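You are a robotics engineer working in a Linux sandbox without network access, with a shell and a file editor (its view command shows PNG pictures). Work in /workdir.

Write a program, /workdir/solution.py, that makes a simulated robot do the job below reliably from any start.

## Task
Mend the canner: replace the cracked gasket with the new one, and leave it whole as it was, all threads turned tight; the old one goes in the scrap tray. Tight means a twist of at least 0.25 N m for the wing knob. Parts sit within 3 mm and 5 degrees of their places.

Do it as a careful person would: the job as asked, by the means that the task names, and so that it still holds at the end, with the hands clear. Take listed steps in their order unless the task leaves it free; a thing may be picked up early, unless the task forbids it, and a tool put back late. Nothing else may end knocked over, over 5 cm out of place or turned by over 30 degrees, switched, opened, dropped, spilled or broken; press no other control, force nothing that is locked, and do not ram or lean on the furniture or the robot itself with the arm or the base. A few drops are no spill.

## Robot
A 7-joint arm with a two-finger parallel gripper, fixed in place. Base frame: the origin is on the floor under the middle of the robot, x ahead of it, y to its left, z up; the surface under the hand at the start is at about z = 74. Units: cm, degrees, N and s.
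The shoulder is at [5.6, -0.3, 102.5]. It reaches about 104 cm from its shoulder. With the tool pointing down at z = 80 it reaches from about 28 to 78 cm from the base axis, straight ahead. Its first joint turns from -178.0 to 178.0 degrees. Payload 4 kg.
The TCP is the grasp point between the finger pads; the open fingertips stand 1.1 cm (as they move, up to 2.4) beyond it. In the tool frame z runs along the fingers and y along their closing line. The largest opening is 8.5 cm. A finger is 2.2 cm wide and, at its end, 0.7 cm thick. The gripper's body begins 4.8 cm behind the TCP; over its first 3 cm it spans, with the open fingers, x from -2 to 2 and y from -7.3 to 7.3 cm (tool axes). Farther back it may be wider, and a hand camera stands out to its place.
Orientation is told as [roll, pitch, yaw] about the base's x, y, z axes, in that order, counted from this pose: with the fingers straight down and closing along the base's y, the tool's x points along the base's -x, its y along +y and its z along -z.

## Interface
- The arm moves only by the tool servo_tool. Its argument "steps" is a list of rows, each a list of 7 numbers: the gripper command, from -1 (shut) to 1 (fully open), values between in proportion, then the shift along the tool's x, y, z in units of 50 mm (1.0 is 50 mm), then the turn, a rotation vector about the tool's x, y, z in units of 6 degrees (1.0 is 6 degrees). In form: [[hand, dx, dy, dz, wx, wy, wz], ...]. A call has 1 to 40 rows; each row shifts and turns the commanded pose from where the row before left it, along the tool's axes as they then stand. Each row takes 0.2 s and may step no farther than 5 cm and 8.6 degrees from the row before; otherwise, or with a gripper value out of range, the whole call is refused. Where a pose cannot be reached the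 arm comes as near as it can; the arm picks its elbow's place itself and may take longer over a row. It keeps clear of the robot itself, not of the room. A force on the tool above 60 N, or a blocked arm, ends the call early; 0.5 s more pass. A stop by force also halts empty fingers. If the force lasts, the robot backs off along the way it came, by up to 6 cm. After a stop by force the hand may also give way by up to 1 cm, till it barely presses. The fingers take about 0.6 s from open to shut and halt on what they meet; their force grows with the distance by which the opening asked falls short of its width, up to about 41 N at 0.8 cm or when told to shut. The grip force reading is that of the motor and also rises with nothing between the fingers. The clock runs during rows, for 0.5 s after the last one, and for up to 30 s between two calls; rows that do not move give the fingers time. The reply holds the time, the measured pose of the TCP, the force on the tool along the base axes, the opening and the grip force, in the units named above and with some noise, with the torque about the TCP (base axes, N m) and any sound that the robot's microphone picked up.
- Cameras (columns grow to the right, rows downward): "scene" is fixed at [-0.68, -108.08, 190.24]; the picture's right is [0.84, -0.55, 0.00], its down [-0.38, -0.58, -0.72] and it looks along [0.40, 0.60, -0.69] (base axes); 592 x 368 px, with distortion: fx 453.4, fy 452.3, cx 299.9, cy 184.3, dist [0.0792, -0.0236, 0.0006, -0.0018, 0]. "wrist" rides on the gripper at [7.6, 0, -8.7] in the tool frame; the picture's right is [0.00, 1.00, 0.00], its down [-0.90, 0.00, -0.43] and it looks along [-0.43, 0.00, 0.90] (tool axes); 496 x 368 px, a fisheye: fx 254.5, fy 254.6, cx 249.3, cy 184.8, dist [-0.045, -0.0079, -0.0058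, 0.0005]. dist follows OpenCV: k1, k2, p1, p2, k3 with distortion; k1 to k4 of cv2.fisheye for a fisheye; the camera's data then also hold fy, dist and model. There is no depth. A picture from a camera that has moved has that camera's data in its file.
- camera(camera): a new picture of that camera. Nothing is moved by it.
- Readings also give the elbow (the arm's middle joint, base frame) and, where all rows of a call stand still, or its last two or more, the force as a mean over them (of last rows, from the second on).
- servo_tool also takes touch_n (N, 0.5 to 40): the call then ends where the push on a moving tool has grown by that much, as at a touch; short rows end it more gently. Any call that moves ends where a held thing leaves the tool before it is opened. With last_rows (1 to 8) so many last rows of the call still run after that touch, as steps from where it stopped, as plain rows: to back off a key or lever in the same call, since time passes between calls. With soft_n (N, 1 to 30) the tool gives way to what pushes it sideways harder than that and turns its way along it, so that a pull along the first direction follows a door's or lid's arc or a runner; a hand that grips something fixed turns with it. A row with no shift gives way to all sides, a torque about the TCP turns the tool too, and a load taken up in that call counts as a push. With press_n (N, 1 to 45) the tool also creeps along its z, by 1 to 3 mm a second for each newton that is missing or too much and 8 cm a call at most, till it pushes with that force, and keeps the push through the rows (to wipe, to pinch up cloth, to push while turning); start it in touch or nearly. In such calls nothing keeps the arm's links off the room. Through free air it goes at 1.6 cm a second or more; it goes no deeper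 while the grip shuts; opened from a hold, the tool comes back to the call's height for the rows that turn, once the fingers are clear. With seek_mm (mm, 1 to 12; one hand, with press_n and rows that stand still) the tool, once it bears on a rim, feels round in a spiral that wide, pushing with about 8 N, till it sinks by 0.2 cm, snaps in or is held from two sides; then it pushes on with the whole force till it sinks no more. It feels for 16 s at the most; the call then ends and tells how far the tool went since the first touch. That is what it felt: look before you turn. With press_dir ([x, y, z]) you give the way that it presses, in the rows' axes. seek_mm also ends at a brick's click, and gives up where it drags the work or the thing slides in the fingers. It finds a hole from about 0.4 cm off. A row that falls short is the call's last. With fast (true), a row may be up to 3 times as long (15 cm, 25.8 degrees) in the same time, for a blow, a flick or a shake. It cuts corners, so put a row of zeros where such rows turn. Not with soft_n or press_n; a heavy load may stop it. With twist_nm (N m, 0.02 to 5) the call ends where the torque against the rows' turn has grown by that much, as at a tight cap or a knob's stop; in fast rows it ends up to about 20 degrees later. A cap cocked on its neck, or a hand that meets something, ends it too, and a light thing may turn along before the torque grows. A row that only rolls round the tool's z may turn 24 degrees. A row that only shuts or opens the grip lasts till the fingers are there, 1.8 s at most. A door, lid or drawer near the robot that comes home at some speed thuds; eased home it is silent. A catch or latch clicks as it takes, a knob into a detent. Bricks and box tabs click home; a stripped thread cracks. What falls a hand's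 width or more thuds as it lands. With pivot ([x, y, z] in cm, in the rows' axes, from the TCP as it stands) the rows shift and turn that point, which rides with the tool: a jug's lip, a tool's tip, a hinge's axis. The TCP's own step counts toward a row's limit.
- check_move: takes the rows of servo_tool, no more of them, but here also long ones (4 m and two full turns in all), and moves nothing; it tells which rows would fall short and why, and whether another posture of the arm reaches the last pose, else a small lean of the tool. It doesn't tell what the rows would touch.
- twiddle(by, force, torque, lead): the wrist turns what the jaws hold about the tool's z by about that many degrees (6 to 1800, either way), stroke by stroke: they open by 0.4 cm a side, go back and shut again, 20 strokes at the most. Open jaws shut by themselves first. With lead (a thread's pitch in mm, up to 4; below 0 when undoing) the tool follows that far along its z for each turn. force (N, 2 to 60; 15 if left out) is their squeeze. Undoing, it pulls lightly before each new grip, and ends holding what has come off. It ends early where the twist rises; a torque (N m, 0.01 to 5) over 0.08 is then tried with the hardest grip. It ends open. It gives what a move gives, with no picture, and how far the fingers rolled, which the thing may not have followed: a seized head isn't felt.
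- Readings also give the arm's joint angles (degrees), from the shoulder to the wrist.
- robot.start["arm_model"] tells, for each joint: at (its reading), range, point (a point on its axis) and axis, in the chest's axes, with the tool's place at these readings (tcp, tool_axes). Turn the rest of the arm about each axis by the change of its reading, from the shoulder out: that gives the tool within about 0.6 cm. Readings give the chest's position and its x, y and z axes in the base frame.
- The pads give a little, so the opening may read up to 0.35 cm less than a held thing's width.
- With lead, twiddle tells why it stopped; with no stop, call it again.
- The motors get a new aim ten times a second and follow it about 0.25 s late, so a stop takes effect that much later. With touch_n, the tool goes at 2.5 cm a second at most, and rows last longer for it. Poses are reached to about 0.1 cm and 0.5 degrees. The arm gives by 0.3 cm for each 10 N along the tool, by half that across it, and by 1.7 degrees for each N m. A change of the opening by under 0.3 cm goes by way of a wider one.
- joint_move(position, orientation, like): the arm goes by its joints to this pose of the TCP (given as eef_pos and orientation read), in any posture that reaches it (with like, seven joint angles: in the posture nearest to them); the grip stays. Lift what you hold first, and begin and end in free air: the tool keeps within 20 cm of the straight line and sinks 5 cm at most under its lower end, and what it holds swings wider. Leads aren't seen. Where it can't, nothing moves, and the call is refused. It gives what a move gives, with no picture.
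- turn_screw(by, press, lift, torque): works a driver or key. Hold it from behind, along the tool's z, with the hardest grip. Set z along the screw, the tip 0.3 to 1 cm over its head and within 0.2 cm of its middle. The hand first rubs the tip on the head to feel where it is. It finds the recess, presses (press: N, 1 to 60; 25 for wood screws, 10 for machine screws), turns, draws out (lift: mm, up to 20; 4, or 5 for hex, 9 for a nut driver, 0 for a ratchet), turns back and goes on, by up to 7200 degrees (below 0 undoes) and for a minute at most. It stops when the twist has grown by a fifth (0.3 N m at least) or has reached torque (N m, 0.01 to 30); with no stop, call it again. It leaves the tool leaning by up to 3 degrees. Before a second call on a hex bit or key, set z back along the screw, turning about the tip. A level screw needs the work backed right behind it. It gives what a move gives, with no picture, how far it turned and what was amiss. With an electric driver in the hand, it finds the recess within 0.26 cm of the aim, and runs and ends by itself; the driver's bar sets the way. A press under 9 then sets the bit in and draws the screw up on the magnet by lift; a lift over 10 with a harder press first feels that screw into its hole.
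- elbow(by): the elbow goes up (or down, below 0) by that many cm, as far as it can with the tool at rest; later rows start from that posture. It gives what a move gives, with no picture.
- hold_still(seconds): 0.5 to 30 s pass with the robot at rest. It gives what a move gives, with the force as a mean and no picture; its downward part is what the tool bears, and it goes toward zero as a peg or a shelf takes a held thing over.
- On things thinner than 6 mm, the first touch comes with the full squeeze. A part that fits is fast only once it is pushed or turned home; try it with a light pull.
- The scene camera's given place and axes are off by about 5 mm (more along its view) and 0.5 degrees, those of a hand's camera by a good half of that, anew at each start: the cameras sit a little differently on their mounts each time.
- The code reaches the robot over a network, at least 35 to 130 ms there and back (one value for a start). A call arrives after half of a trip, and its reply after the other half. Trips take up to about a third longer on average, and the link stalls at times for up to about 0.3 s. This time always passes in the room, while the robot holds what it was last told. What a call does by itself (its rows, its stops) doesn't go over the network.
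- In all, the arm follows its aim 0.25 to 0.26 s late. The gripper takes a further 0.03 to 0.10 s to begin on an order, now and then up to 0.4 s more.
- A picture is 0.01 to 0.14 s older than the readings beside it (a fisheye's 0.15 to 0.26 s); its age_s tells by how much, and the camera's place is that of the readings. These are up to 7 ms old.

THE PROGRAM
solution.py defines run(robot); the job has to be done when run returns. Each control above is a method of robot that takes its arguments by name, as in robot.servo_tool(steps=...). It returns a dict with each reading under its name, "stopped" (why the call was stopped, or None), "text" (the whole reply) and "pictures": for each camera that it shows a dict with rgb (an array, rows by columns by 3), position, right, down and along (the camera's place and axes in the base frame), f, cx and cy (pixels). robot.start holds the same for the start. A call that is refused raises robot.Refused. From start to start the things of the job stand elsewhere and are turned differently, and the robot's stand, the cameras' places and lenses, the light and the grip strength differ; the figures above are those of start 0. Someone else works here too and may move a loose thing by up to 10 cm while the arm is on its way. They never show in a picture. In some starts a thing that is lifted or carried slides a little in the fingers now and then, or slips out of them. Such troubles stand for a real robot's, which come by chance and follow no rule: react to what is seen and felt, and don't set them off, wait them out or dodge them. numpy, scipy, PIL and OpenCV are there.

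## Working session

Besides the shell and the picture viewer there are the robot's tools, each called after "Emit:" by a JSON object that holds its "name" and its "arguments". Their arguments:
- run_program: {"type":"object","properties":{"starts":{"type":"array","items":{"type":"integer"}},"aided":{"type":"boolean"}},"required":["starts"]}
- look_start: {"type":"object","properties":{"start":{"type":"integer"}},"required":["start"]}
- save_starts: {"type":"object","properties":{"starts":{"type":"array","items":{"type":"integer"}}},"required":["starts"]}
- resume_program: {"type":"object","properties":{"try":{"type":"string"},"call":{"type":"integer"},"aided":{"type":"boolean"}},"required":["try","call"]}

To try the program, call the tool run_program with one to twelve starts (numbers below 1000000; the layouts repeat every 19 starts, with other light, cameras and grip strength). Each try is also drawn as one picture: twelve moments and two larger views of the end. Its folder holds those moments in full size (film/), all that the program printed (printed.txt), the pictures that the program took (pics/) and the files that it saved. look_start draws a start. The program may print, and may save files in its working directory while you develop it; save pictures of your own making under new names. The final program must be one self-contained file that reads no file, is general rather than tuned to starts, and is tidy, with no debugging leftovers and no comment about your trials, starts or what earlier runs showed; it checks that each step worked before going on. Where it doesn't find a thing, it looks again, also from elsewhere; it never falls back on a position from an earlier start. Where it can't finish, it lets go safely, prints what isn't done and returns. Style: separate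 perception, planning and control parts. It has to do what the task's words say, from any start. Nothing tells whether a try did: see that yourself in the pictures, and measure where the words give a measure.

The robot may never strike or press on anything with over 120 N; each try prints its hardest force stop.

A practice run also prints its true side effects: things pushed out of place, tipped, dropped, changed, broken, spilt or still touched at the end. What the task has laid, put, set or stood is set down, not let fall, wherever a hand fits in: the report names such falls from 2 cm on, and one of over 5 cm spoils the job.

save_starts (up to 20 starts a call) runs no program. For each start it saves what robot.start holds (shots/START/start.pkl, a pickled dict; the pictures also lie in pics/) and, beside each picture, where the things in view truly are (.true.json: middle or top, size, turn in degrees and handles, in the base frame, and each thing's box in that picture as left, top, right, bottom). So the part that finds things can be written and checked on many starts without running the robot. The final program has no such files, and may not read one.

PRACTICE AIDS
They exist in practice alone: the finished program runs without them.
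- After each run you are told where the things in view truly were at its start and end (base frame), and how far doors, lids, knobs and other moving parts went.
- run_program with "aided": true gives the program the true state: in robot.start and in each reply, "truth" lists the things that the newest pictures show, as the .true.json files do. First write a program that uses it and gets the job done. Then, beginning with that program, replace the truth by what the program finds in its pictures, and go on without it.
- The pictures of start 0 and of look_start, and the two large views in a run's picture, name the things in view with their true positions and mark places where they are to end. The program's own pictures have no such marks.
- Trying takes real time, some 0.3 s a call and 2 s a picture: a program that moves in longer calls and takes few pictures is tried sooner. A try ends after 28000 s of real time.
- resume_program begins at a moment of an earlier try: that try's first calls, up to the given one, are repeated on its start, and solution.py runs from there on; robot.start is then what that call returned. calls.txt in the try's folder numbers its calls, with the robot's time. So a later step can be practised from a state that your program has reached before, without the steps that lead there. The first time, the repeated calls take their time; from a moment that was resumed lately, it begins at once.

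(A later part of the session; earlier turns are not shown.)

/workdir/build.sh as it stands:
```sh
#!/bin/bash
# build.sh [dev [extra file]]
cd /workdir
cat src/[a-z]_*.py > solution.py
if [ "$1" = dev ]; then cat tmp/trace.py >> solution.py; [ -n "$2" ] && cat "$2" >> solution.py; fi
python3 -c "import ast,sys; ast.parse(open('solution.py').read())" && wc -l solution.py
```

```bash
cd /workdir && cat src/g_bench.py src/h_knobs.py
```

```text
# =============================================================================
# Control: looking for things and handling them
# =============================================================================

# For each kind: the opening before taking it, its width between the pads, the touch that sets it down
# and the opening that lets it go.
Handling = namedtuple("Handling", "opening widths touch release")
HANDLING = dict(lid=Handling(5.0, (1.8, 2.6), 5.0, 5.0),
                gasket=Handling(3.0, (0.6, 1.4), 3.0, 2.4),
                knob=Handling(4.8, (1.9, 2.7), 2.0, 4.5))
SURVEY_HEIGHT, SURVEY_LEAN, VIEW_DISTANCE, LOWEST_VIEW = 120.0, -25.0, 15.3, 101.0
TABLE_MIDDLE = pose_at((55, 0), TABLE)


class Bench:
    """Moves the hand among the things and keeps the scene up to date."""

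    def __init__(self, robot):
        self.arm = Arm(robot)
        self.scene = None
        self.views = []         # the pictures in which a thing was last located
        self.load = None        # the name of the thing in the fingers
        self._hold = None       # its pose and the hand's at one moment

    # --- looking ---

    def sweep(self, variant=0):
        """Pictures of the whole table from high up; each variant takes them from other places."""
        x, shift = ((46, 0), (42, 8), (50, -7))[variant % 3]
        ys = sorted((-32 + shift, -11 + shift, 10 + shift, 31 + shift), reverse=self.arm.pose[1] > 0)
        self.arm.follow([raised(self.arm.aim, max(TALL + 6 - self.arm.aim[2], 0))])
        views = []
        for y in ys:
            self.arm.follow([np.array([x, y, SURVEY_HEIGHT, 180, 0, SURVEY_LEAN])], FULL_OPENING)
            views.append(self.arm.look())
        return views

    def finder(self, name):
        if kind_of(name) == "gasket":
            return partial(find_gasket, COLOURS[name])
        if kind_of(name) == "knob":
            others = [discs_at(kind_of(other), pose) for other, pose in self.scene.things.items()
                      if other != name and kind_of(other) in ("knob", "lid", "pot")]
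            return partial(find_loose_knob, taken=np.vstack(others))
        return dict(lid=find_lid, pot=find_open_pot, tray=find_tray)[name]

    def survey(self):
        """Finds the closed canner and the loose things, and maps the free room on the table."""
        known = dict.fromkeys(("lid", "new gasket", "tray")) if self.scene is None else self.scene.things
        for attempt in attempts(3, "the things of the job can't all be found"):
            views = self.sweep(attempt)
            if self.scene is None:
                self.arm.optics.balance(views)
            things = {}
            for name in [name for name in known if name != "pot"]:
                find = self.finder(name)
                for near, reach in ((known[name], 2), (known[name], 14), (TABLE_MIDDLE, 75)):
                    if near is not None and things.get(name) is None:
                        things[name] = find(views, near, reach)
            if all(pose is not None for pose in things.values()):
                break
        things["pot"] = raised(things["lid"], -RING_HEIGHT)
        flat = [discs_at(kind_of(name), pose)[:, :3] for name, pose in things.items() if name not in ("pot", "lid")]
        grid = grid_of((10, 110), (-85, 85), 1.0)
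        self.scene = Scene(grid, bare_table(views, grid, things["pot"], np.vstack(flat)), things)

    def views_over(self, place, z, turns=(0,)):
        pose = plan_viewpoint(self.scene, place, z)
        views = []
        for turn in sorted(turns, key=lambda angle: abs(pose[3] + angle - self.arm.aim[3])):
            self.go(turned(pose, turn), FULL_OPENING if self.load is None else None)
            views.append(self.arm.look())
        return views

    def locate(self, name, turns=(0,)):
        """Looks at a thing from above, where it was last seen, and failing that from elsewhere."""
        things, find = self.scene.things, self.finder(name)
        for attempt in attempts(5, f"the {name} can't be found"):
            near = things[name]
            self.views = self.views_over(near, max(near[2] + VIEW_DISTANCE, LOWEST_VIEW), np.add(turns, 25 * (attempt % 2)))
            for reach in (2, 14):
                pose = find(self.views, near, reach)
                if pose is not None:
                    break
            seen_well = pose is not None and gap(pose, near) < 5
            if pose is None:
                pose = find(self.sweep(attempt), pose_at(TABLE_MIDDLE, TABLE, near[3]), 75)
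            if pose is not None:
                things[name] = pose
            if seen_well:
                return pose

    def locate_canner(self):
        """The pose of the pot, from its lid."""
        lid = self.locate("lid", (-90, 90))
        if abs(lid[2] - LID_SEAT) > 1:
            raise Trouble("the lid isn't on the pot")
        self.scene.things["pot"] = raised(lid, -RING_HEIGHT)
        return self.scene.things["pot"]

    # --- handling ---

    @property
    def load_pose(self):
        return carried(*self._hold, self.arm.pose)

    def hand_for(self, pose):
        """The hand's pose that puts the load at a pose."""
        thing, hand = self._hold
        return carried(hand, thing, pose)

    def go(self, pose, opening=None):
        if self.load is None:
            self.arm.follow(plan_way(self.scene, self.arm.aim, pose), opening)
        else:
            self.arm.follow(plan_way(self.scene, self.arm.aim, pose, (self.load, self.load_pose)), stride=3.0, turn=6.0)

    def close_in(self, hand, opening, hover=4.5):
        """Brings the open fingers down to a grip. Tells whether they got there untouched."""
        above = raised(hand, hover)
        self.go(above, opening)
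        if self.arm.run(self.arm.motion().to(hand, stride=0.6), touch_n=6):
            self.arm.follow([above])
            return False
        self.arm.settle(hand, tries=2)
        return True

    def take(self, name, hand):
        """Grips a thing. Tells whether the fingers have it."""
        handling = HANDLING[kind_of(name)]
        if not self.close_in(hand, handling.opening):
            return False
        self.arm.fingers(SHUT)
        if not handling.widths[0] < self.arm.opening < handling.widths[1]:
            self.let_go(max(handling.opening, min(self.arm.opening + 1.5, FULL_OPENING)))
            return False
        self.hold(name, self.scene.things[name])
        return True

    def hold(self, name, pose):
        self.load, self._hold = name, (pose, self.arm.pose)

    def lift(self, height):
        self.arm.run(self.arm.motion().up(0.6, 0.3).up(height - 0.6, 1.0).wait())
        self.check_grip()

    def check_grip(self):
        if self.arm.opening < 0.4:
            raise Dropped()

    def look_at_load(self):
        """Measures how the load lies in the fingers. Returns how far it has slid."""
        self.check_grip()
        expected = self.load_pose
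        pose = find_held(self.load, self.arm.look(), expected)
        if pose is None:
            return np.inf
        self.hold(self.load, pose)
        return np.linalg.norm((pose - expected)[:3])

    def bring(self, pose):
        """Carries the load to a pose in the air, allowing for how it lies in the fingers."""
        self.go(self.hand_for(raised(pose, 1.0)))
        self.look_at_load()
        self.arm.follow([self.hand_for(pose)], stride=1.0)
        self.arm.settle(self.hand_for(pose))

    def set_down(self, z):
        """Lowers the load till it bears. Returns how far above the height z it then stands."""
        touch = HANDLING[kind_of(self.load)].touch
        self.arm.lower(self.arm.pose[2] + z - 0.7 - self.load_pose[2], touch, stride=0.2)
        self.check_grip()
        return self.load_pose[2] - z

    def put(self, pose):
        """Sets the load down at a pose and lets it go."""
        self.bring(raised(pose, 1.0))
        self.set_down(pose[2])
        name, rest = self.load, self.load_pose
        self.let_go(HANDLING[kind_of(name)].release)
        self.scene.things[name] = pose_at(rest, pose[2], rest[3])

    def let_go(self, opening):
        self.load = None
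        self.arm.run(self.arm.motion().fingers(opening).up(4.5, 1.2).wait())

    def lose_load(self):
        """After a slip the thing is to be sought below the hand."""
        if self.load is not None:
            self.scene.things[self.load] = pose_at(self.load_pose, TABLE, self.load_pose[3])
        self.let_go(HANDLING["knob"].release)


# =============================================================================
# Control: the wing knobs
# =============================================================================

STROKE_OPENING = 6.4        # the fingers pass round the wings
STROKE_FROM, STROKE_TO = 90, 270    # the hand's yaw, counted from the arm's direction
SNUG, TIGHT = 0.15, 0.40    # N m
THREAD_TURNS = (STUD_TOP - 0.1 - KNOB_SEAT) / PITCH


class Stud:
    """Runs a wing knob up and down one stud, half a turn at a stroke."""

    def __init__(self, bench, place):
        self.bench, self.arm = bench, bench.arm
        self.place = pose_at(place, KNOB_SEAT)
        self.low, self.high = azimuth(place) + STROKE_FROM, azimuth(place) + STROKE_TO

    def _reach_round_knob(self, middle):
        """Finds the seated knob and puts the open fingers beside its hub, at a yaw near middle."""
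        hand = pose_at(self.place, KNOB_SEAT + KNOB_GRIP, facing(self.place, self.bench.scene.things["pot"][3], middle=middle))
        for attempt in attempts(4, "the hand can't get at a knob"):
            self.bench.go(turned(raised(hand, 4.5), 30 * (attempt % 2)), STROKE_OPENING)
            knob = find_knob_on_stud(self.arm.look(), self.place)
            if knob is not None:
                hand = pose_at(knob, hand[2], facing(knob, knob[3], middle=middle))
                if self.bench.close_in(hand, STROKE_OPENING):
                    return

    def _is_on_thread(self):
        """Pulls lightly at the knob in the fingers."""
        for _ in range(6):
            self.arm.run(self.arm.motion().up(0.15).wait().wait())
            if self.arm.pull > 2.0:
                return True
        return False

    def _regrip(self, axis, z, yaw):
        """Opens the fingers and swings them round the wings to the start of a stroke."""
        motion = self.arm.motion().fingers(STROKE_OPENING)
        self.arm.run(motion.by(pose_at(axis, z, motion.pose[3]) - motion.pose).roll(yaw - motion.pose[3]))

    def unscrew(self):
        """Ends with the knob in the fingers, off the thread. Returns its pose."""
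        self._reach_round_knob(middle=STROKE_FROM + 45)
        axis, turns = self.arm.aim, 0.0
        for stroke in attempts(24, "a knob won't come off its stud"):
            angle = self.high - self.arm.aim[3]
            self.arm.run(self.arm.motion().fingers(SHUT).roll(angle, 22.5 if stroke else 9.0))
            if self.arm.opening < 0.4:
                raise Trouble("the fingers have missed a knob")
            turns += angle / 360
            if turns > THREAD_TURNS - 2.5 and not self._is_on_thread():
                return raised(self.arm.pose, -KNOB_GRIP)
            self._regrip(axis, axis[2] + PITCH * min(turns, THREAD_TURNS), self.low)

    def start_thread(self, feel):
        """Sets the knob in the fingers on the stud and turns it. Tells whether the thread has taken."""
        bench, arm = self.bench, self.arm
        angle = 280 if feel else 200
        skew = bench.load_pose[3] - arm.pose[3]
        bench.bring(pose_at(self.place, STUD_TOP + 0.5, (self.low + self.high + angle) / 2 + skew))
        bench.set_down(STUD_TOP)
        if feel:
            arm.run(arm.motion().wait().wait(), press_n=8, seek_mm=6)
        knob, hand = bench.load_pose, arm.aim
        motion = arm.motion()
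        for part in np.linspace(0, angle, angle // 8 + 1)[1:]:
            motion.step(carried(hand, pose_at(knob, 0), pose_at(knob, 0, -part)))
        arm.run(motion, press_n=4)
        if not self._is_on_thread():
            bench.lift(1.5)
            return False
        self.place, bench.load = pose_at(bench.load_pose, KNOB_SEAT), None
        return True

    def run_down(self):
        """Turns the started knob till it is snug."""
        turns = 0.5
        for _ in attempts(24, "a knob won't come down to its seat"):
            start = self.high + 20 - (self.high + 20 - self.arm.pose[3]) % 180
            self._regrip(self.place, KNOB_SEAT + KNOB_GRIP + PITCH * max(THREAD_TURNS - turns, 0), start)
            resisted = self.arm.run(self.arm.motion().fingers(SHUT).roll(self.low - start), twist_nm=SNUG)
            turns += (start - self.arm.pose[3]) / 360
            if resisted and turns > THREAD_TURNS - 1.5:
                return self.bench.let_go(STROKE_OPENING)

    def tighten(self):
        for _ in attempts(6, "a knob doesn't get tight"):
            self._reach_round_knob(middle=STROKE_TO - 60)
            self.arm.fingers(SHUT)
            gripped = self.arm.opening > HUB_RADIUS
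            tight = gripped and self.arm.run(self.arm.motion().roll(-80, 4.0), twist_nm=TIGHT)
            self.bench.let_go(STROKE_OPENING)
            if tight:
                return
```

```bash
cd /workdir && cat src/i_job.py tmp/trace.py
```

```text
# =============================================================================
# The job
# =============================================================================

KNOBS = ("first knob", "second knob", "third knob")


class Job:
    def __init__(self, robot):
        self.bench = Bench(robot)
        self.arm = self.bench.arm
        self.home = self.home_views = None
        self.steps = [("draw the canner within reach", self.draw_canner_near),
                      ("take the knobs off", self.take_knobs_off),
                      ("set the lid aside", self.set_lid_aside),
                      ("put the old gasket in the scrap tray", self.scrap_old_gasket),
                      ("lay the new gasket on the pot", self.fit_new_gasket),
                      ("put the lid back on", self.fit_lid),
                      ("screw the knobs back on", self.fit_knobs),
                      ("tighten the knobs", self.tighten_knobs),
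                      ("slide the canner back to its place", self.return_canner)]

    @property
    def scene(self):
        return self.bench.scene

    @property
    def things(self):
        return self.bench.scene.things

    @contextmanager
    def minding_slips(self):
        """A slip ends the try at hand; the next one starts by looking for the thing."""
        try:
            yield
        except Dropped:
            self.bench.lose_load()

    # --- the canner ---

    def slide_canner(self, goal, tolerance):
        """Slides the closed canner by its handle. Tells whether it stands within tolerance of the goal."""
        for attempt in range(4):
            pot = self.things["pot"]
            goal = turned(goal, 360 * np.round((pot[3] - goal[3]) / 360))
            if gap(pot, goal) < tolerance and abs(pot[3] - goal[3]) < 6 * tolerance:
                return True
            way = plan_slide(self.scene, goal)
            if way is None:
                return False
            hands = plan_handle_grip([raised(pose, RING_HEIGHT) for pose in [pot] + way])
            with self.minding_slips():
                if self.bench.take("lid", hands[0]):
                    self.bench.load = None
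                    self.drag(hands)
            self.things["lid"] = pose_at(self.arm.pose, LID_SEAT, pot[3] + self.arm.pose[3] - hands[0, 3])
            self.things["pot"] = raised(self.things["lid"], -RING_HEIGHT)
            self.bench.locate_canner()
        return False

    def drag(self, hands):
        motion = self.arm.motion().up(0.4).wait()
        self.arm.run(motion)
        motion = self.arm.motion()
        for hand in hands[1:]:
            motion.to(raised(hand, 0.4), stride=1.0, turn=2.0)
        if not self.arm.run(motion, touch_n=25):
            self.arm.settle(pose_at(hands[-1], self.arm.pose[2], hands[-1, 3]), tolerance=0.1, tries=2)
        self.arm.run(self.arm.motion().up(-0.4))
        self.bench.let_go(HANDLING["lid"].release)

    def draw_canner_near(self):
        self.bench.survey()
        self.home, self.home_views = self.bench.locate_canner(), self.bench.views
        for _ in attempts(3, "the canner can't be brought within reach"):
            work = plan_work_place(self.scene)
            if work is None:
                self.clear_gasket_away()
            elif self.slide_canner(work, tolerance=0.9):
                break
            self.bench.survey()
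        lid = self.things["lid"]
        views = self.bench.views + self.bench.views_over(lid, lid[2] + 12, (30,)) + self.bench.views_over(lid, lid[2] + 21, (-30,))
        calibrate_camera(views, lid)

    def return_canner(self):
        seen = find_lid(self.home_views, raised(self.home, RING_HEIGHT), 2, (LID_SEAT,))
        home = self.home if seen is None else raised(seen, -RING_HEIGHT)
        self.bench.survey()
        self.bench.locate_canner()
        if not self.slide_canner(home, tolerance=0.25) and gap(self.things["pot"], home) > 2:
            raise Trouble("the canner can't be slid back")

    # --- the knobs ---

    def stud(self, index):
        return Stud(self.bench, studs_of(self.bench.locate_canner())[index])

    def take_knobs_off(self):
        self.bench.survey()
        for index, name in enumerate(KNOBS):
            stud = self.stud(index)
            lid_rest = plan_lid_rest(self.scene)[0]
            rest = plan_knob_rest(self.scene.imagining({"resting lid": lid_rest}), name, stud.place)
            if rest is None:
                raise Trouble("there is no room for a knob")
            self.bench.hold(name, stud.unscrew())
            with self.minding_slips():
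                self.bench.lift(2.0)
                self.bench.put(rest)
            self.bench.locate(name)

    def fetch_knob(self, name):
        """Tells whether the knob is in the fingers, lifted."""
        hand = plan_knob_grip(self.scene, name, self.bench.locate(name))
        self.bench.go(raised(hand, 4.5), HANDLING["knob"].opening)
        knob = self.bench.finder(name)([self.arm.look()], self.things[name], 1.5)
        if knob is None:
            return False
        self.things[name] = knob
        if not self.bench.take(name, plan_knob_grip(self.scene, name, knob)):
            return False
        self.bench.lift(3.5)
        return True

    def fit_knobs(self):
        for index, name in enumerate(KNOBS):
            stud, misses = self.stud(index), 0
            for _ in attempts(7, f"the {name} won't go on its stud"):
                with self.minding_slips():
                    if self.bench.load or self.fetch_knob(name):
                        if stud.start_thread(feel=misses > 0):
                            break
                        misses += 1
            del self.things[name]
            stud.run_down()

    def tighten_knobs(self):
        for place in studs_of(self.bench.locate_canner()):
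            Stud(self.bench, place).tighten()

    # --- the lid ---

    def set_lid_aside(self):
        self.bench.survey()
        self.bench.locate_canner()
        for _ in attempts(4, "the lid can't be set aside"):
            lid = self.things["lid"]
            if lid[2] < RIM:
                break
            rest = plan_lid_rest(self.scene)[0]
            if rest is None:
                raise Trouble("there is no room for the lid")
            with self.minding_slips():
                if self.bench.take("lid", plan_handle_grip([lid, turned(rest, 360 * np.round((lid[3] - rest[3]) / 360))])[0]):
                    self.bench.lift(3.0)
                    self.bench.put(turned(rest, 360 * np.round((lid[3] - rest[3]) / 360)))
            self.bench.locate("lid")
        self.things["old gasket"] = self.bench.locate("pot", (-90, 90))

    def fit_lid(self):
        for attempt in attempts(5, "the lid won't go over the studs"):
            pot = self.bench.locate("pot", (-90, 90))
            lid = self.bench.locate("lid")
            seat = pose_at(pot, LID_SEAT, lid[3] + wrap(pot[3] - lid[3]))
            with self.minding_slips():
                if self.bench.take("lid", plan_handle_grip([lid, seat])[0]):
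                    self.bench.lift(2.0)
                    if self.lower_lid(seat):
                        self.bench.let_go(HANDLING["lid"].release)
                        self.things["lid"] = seat
                        return
                    self.bench.put(lid)

    def lower_lid(self, seat):
        """Tells whether the lid has gone over the studs and down on the gasket."""
        for feel in (False, True, True):
            self.bench.bring(raised(seat, STUD_TOP + 0.5 - LID_SEAT))
            height = self.bench.set_down(LID_SEAT)
            if height > 0.5 and feel:
                self.arm.run(self.arm.motion().wait().wait(), press_n=8, seek_mm=4)
                height = self.bench.load_pose[2] - LID_SEAT
            if height < 0.5:
                return True
            self.bench.lift(STUD_TOP + 1.5 - self.bench.load_pose[2] + 0.6)
        return False

    # --- the gaskets ---

    def move_gasket(self, name, goal):
        hand, laid = plan_gasket_move(self.scene, name, goal)
        on_table = self.things[name][2] < RIM - 5
        with self.minding_slips():
            if self.bench.take(name, hand):
                self.bench.lift(3.6 if on_table else 1.5)
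                if on_table:
                    self.arm.run(self.arm.motion().by(plan_escape(self.scene, name, self.bench.load_pose), stride=1.5))
                self.bench.put(laid)

    def clear_gasket_away(self):
        self.bench.locate("new gasket")
        rest = plan_gasket_rest(self.scene)
        if rest is None:
            raise Trouble("there is no room to work on the canner")
        self.move_gasket("new gasket", rest)

    def scrap_old_gasket(self):
        for _ in attempts(5, "the old gasket can't be laid in the tray"):
            tray = self.bench.locate("tray")
            gasket = self.bench.locate("old gasket")
            if gasket[2] < RIM - 5 and gap(gasket, tray) < TRAY_HALF - RING_OUTER:
                break
            self.move_gasket("old gasket", raised(tray, TRAY_FLOOR))
        del self.things["old gasket"]

    def fit_new_gasket(self):
        name = "new gasket"
        for attempt in attempts(6, "the new gasket won't lie true on the pot"):
            pot = self.bench.locate("pot", (-90, 90))
            gasket = find_gasket(COLOURS[name], self.bench.views, pot, 5, (RIM,))
            if gasket is not None and gap(gasket, pot) < 0.14 + 0.025 * attempt:
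                break
            self.things[name] = self.bench.locate(name) if gasket is None else gasket
            self.move_gasket(name, pot)
        del self.things[name]

    # --- the whole ---

    def perform(self):
        while self.steps:
            self.steps[0][1]()
            self.steps.pop(0)

    def withdraw(self):
        """Sets down what is held and takes the hand clear."""
        if self.bench.load is not None:
            self.arm.lower(TABLE + 2.5, touch=4, stride=0.5)
        self.bench.let_go(min(self.arm.opening + 2.5, FULL_OPENING))
        self.arm.follow([raised(self.arm.aim, max(TALL + 10 - self.arm.aim[2], 0))])


def run(robot):
    job = Job(robot)
    try:
        job.perform()
        print("The gasket is replaced, the knobs are tight and the canner is back in its place.")
    except (Trouble, Dropped, robot.Refused) as trouble:
        print(f"Stopped: {trouble}. Not done: {'; '.join(name for name, _ in job.steps)}.")
    try:
        job.withdraw()
    except (Trouble, Dropped, robot.Refused) as trouble:
        print(f"The hand couldn't withdraw: {trouble}.")


# ---------------- development tracing (not part of the final program) ----------------
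import builtins, os, pickle, time, traceback
np.set_printoptions(precision=2, suppress=True, linewidth=250)
_log = open('log.txt', 'w', buffering=1)
_S = dict(n=0, truth=[], last=None, depth=0, pics=0, job=None)
def log(*a): builtins.print(*a, file=_log)
def _fmt(x):
    if isinstance(x, np.ndarray): return np.array2string(x, separator=',').replace(' ', '') if x.size <= 18 else f'array{x.shape}'
    if isinstance(x, (float, np.floating)): return f'{x:.2f}'
    if isinstance(x, View): return f'v{x.number}'
    if isinstance(x, Fit): return f'Fit({_fmt(x.pose)} sup={x.support:.2f})'
    if isinstance(x, (Outline, Patch)): return type(x).__name__
    if isinstance(x, (list, tuple)): return '[' + ' '.join(_fmt(y) for y in x[:6]) + ']'
    if isinstance(x, (str, int, bool, np.bool_, type(None))): return str(x)
    return '.'
def _brief(r):
    ab = {'clock': 't', 'eef_pos': 'p', 'orientation': 'o', 'wrist_force': 'F', 'mean force': 'mF', 'ft_torque': 'T', 'opening': 'w', 'finger_force': 'g'}
    s = ' '.join(f'{ab[k]}={str(r[k]).replace(" ", "")}' for k in ab if r.get(k) is not None)
    for k in r:
        if 'sound' in k or 'heard' in k or 'since' in k: s += f' {k}={r[k]}'
    return s + (f' STOP<{r["stopped"][:75]}>' if r.get('stopped') else '')
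def _truth(r):
    out = []
    for t in r.get('truth') or []:
        if 'centre' in t:
            c = np.array(t['centre'], float)
            if t['name'] in ('canner lid', 'canner pot'): c = c - 1.5 * heading(t['yaw'] + 90.0)
            out.append(f"{t['name'].split()[-1][:4] if t['name'] != 'cracked gasket' else 'old'}({c[0]:.1f},{c[1]:.1f},{t['foot_top_z'][0]},{t['yaw']:.0f}{',T' + str(t['tilt']) if t.get('tilt') else ''})")
    return ' '.join(out)
class _Robot:
    def __init__(s, robot):
        s._r, s.Refused = robot, robot.Refused
        s.start = robot.start if 'eef_pos' in robot.start else robot.hold_still(seconds=0.5)
        _S['last'] = s.start; _S['keys'] = set(s.start); _S['tr'] = ''
    def __getattr__(s, name):
        def call(**kw):
            r = getattr(s._r, name)(**kw)
            _S['n'] += 1
            if name == 'camera':
                _S['pics'] += 1
                pic = dict(r['pictures'][kw['camera']]); pic.pop('rgb')
                _S['pic'] = dict(r, state={k: v for k, v in _S['last'].items() if k != 'truth'})
            else: _S['last'] = r
            new = set(r) - _S['keys']; _S['keys'] |= new
            log(f"{'  ' * _S['depth']}#{_S['n']}", f"v{_S['pics']}" if name == 'camera' else f"{name[:2]}{len(kw.get('steps', []))}",
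                *[f'{k}={v}' for k, v in kw.items() if k not in ('steps', 'camera')], _brief(r) if name != 'camera' else '', ('NEW ' + str(new)) if new else '')
            t = _truth(r)
            if t and (name == 'camera' or r.get('stopped')): log(f"{'  ' * _S['depth']}   TRUE", t)
            return r
        return call
def _traced(f, label, quiet=False):
    def g(*a, **k):
        if not quiet: log(f"{'  ' * _S['depth']}> {label}", *[_fmt(x) for x in a if _fmt(x) != '.'], *[f'{n}={_fmt(x)}' for n, x in k.items()])
        _S['depth'] += not quiet; t0 = time.process_time()
        try: r = f(*a, **k)
        except BaseException as e:
            _S['depth'] -= not quiet; log(f"{'  ' * _S['depth']}! {label}: {type(e).__name__} {e}"); raise
        _S['depth'] -= not quiet
        if quiet: log(f"{'  ' * _S['depth']}= {label}", *[_fmt(x) for x in a if _fmt(x) != '.' and 'Patch' not in _fmt(x)][:5], '->', _fmt(r), f'({time.process_time() - t0:.1f}s)' if time.process_time() - t0 > 0.5 else '')
        elif r is not None: log(f"{'  ' * _S['depth']}< {label}", _fmt(r))
        return r
    return g
for _n in ('search', 'fit_outline', 'fit_knob', 'plan_work_place', 'plan_knob_rest', 'plan_gasket_move', 'plan_gasket_rest', 'plan_escape', 'plan_knob_grip'):
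    globals()[_n] = _traced(globals()[_n], _n, True)
for _c, _skip in ((Job, ('perform', 'minding_slips')), (Stud, ('_regrip',)), (Bench, ('go', 'finder', 'hand_for', 'hold', 'check_grip', 'views_over', 'sweep'))):
    for _n, _f in list(vars(_c).items()):
        if callable(_f) and _n not in _skip and _n != '__init__': setattr(_c, _n, _traced(_f, _n))
_look = Arm.look
def _look_saving(self):
    v = _look(self); v.number = _S['pics']
    pickle.dump(dict(_S['pic'], mount=self.optics.mount, gains=self.optics.gains), open(f"v{v.number}.pkl", 'wb'))
    return v
Arm.look = _look_saving
_calibrate = calibrate_camera
def calibrate_camera(views, lid):
    r = _calibrate(views, lid); log('MOUNT', views[0].optics.mount, 'gains', views[0].optics.gains); return r
def _perform(self):
    _S['job'] = self
    while self.steps:
        log(f"STEP {self.steps[0][0]} at call {_S['n']} t={_S['last']['clock']}")
        if self.scene is not None:
            for v in self.home_views + self.bench.views: v._maps = {}
            pickle.dump(dict(left=len(self.steps), things=self.things, maps=(self.scene.grid, self.scene._footing, self.scene._strangers), optics=vars(self.arm.optics), aim=self.arm.aim,
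                             home=self.home, home_views=[v.number for v in self.home_views]), open(f"state{_S['n']}.pkl", 'wb'))
        self.steps[0][1]()
        self.steps.pop(0)
Job.perform = _perform
_run = run
def run(robot):
    try: _run(_Robot(robot))
    except BaseException:
        log(traceback.format_exc()); raise
    log('END', 'left', [n for n, _ in _S['job'].steps], 't', _S['last']['clock'], 'calls', _S['n'], 'pics', _S['pics'])
```

```bash
cd /workdir && ./build.sh dev
```

```text
1700 solution.py
```

Emit:
{"name": "run_program", "arguments": {"starts": [0,1,2,4], "aided": true}}

```text
start 0: the program ran to its end; ended at 116 s after 61 calls; force stops 0; side effects: none; picture: runs/017_start0/film.png
truly, at the start (base frame, cm): canner pot middle [75.1, -3.7, 82.3], turned -66.0 degrees; gasket middle [41.5, 3.2, 74.6], turned -163.0 degrees; canner lid middle [75.1, -3.7, 92.9], turned -66.0 degrees; wing knob middle [85.9, 1.2, 91.0], turned -66.0 degrees; wing knob middle [62.8, 3.5, 91.0], turned -66.0 degrees; wing knob middle [72.4, -17.7, 91.0], turned -66.0 degrees; cracked gasket middle [73.7, -4.3, 88.1], turned -66.0 degrees; canner scrap top [42.6, -47.9, 74.4], turned -90.0 degrees
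truly, at the end (base frame, cm): canner pot middle [41.7, 31.4, 82.3], turned -66.0 degrees; gasket middle [41.5, 3.2, 74.6], turned -163.0 degrees; canner lid middle [41.6, 31.4, 92.9], turned -66.0 degrees; wing knob middle [52.6, 36.2, 91.0], turned -66.0 degrees; wing knob middle [29.5, 38.7, 91.0], turned -66.0 degrees; wing knob middle [38.9, 17.5, 91.0], turned -66.0 degrees; cracked gasket middle [40.3, 30.8, 88.1], turned -66.0 degrees; canner scrap top [42.6, -47.9, 74.4], turned -90.0 degrees
Stopped: the things of the job can't all be found. Not done: take the knobs off; set the lid aside; put the old gasket in the scrap tray; lay the new gasket on the pot; put the lid back on; screw the knobs back on; tighten the knobs; slide the canner back to its place.

start 1: the simulator could not run this start; take another

start 2: the simulator could not run this start; take another

start 4: the program ran to its end; ended at 682 s after 312 calls; force stops 0; side effects: none; picture: runs/017_start4/film.png
truly, at the start (base frame, cm): canner pot middle [73.5, 13.4, 82.3], turned -52.0 degrees; gasket middle [39.9, 34.8, 74.6], turned 95.0 degrees; canner lid middle [73.5, 13.4, 92.9], turned -52.0 degrees; wing knob middle [82.9, 20.7, 91.0], turned -52.0 degrees; wing knob middle [59.9, 17.4, 91.0], turned -52.0 degrees; wing knob middle [74.3, -0.8, 91.0], turned -52.0 degrees; cracked gasket middle [72.3, 12.4, 88.1], turned -52.0 degrees; canner scrap top [41.4, -38.8, 74.4], turned -86.0 degrees; scrap tray middle [41.4, -38.8, 75.1], turned -86.0 degrees
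truly, at the end (base frame, cm): canner pot middle [58.7, 12.2, 82.3], turned -32.0 degrees; gasket middle [39.9, 34.8, 74.6], turned 95.0 degrees; canner lid middle [39.1, -7.3, 78.2], turned -2.0 degrees; wing knob middle [60.0, 34.9, 75.4], turned 68.0 degrees; wing knob middle [32.0, 17.1, 75.4], turned 67.0 degrees; wing knob middle [57.7, -13.2, 75.4], turned -8.0 degrees; cracked gasket middle [57.9, 10.9, 88.1], turned -32.0 degrees; canner scrap top [41.4, -38.8, 74.4], turned -86.0 degrees
Stopped: the old gasket can't be found. Not done: put the old gasket in the scrap tray; lay the new gasket on the pot; put the lid back on; screw the knobs back on; tighten the knobs; slide the canner back to its place.
```

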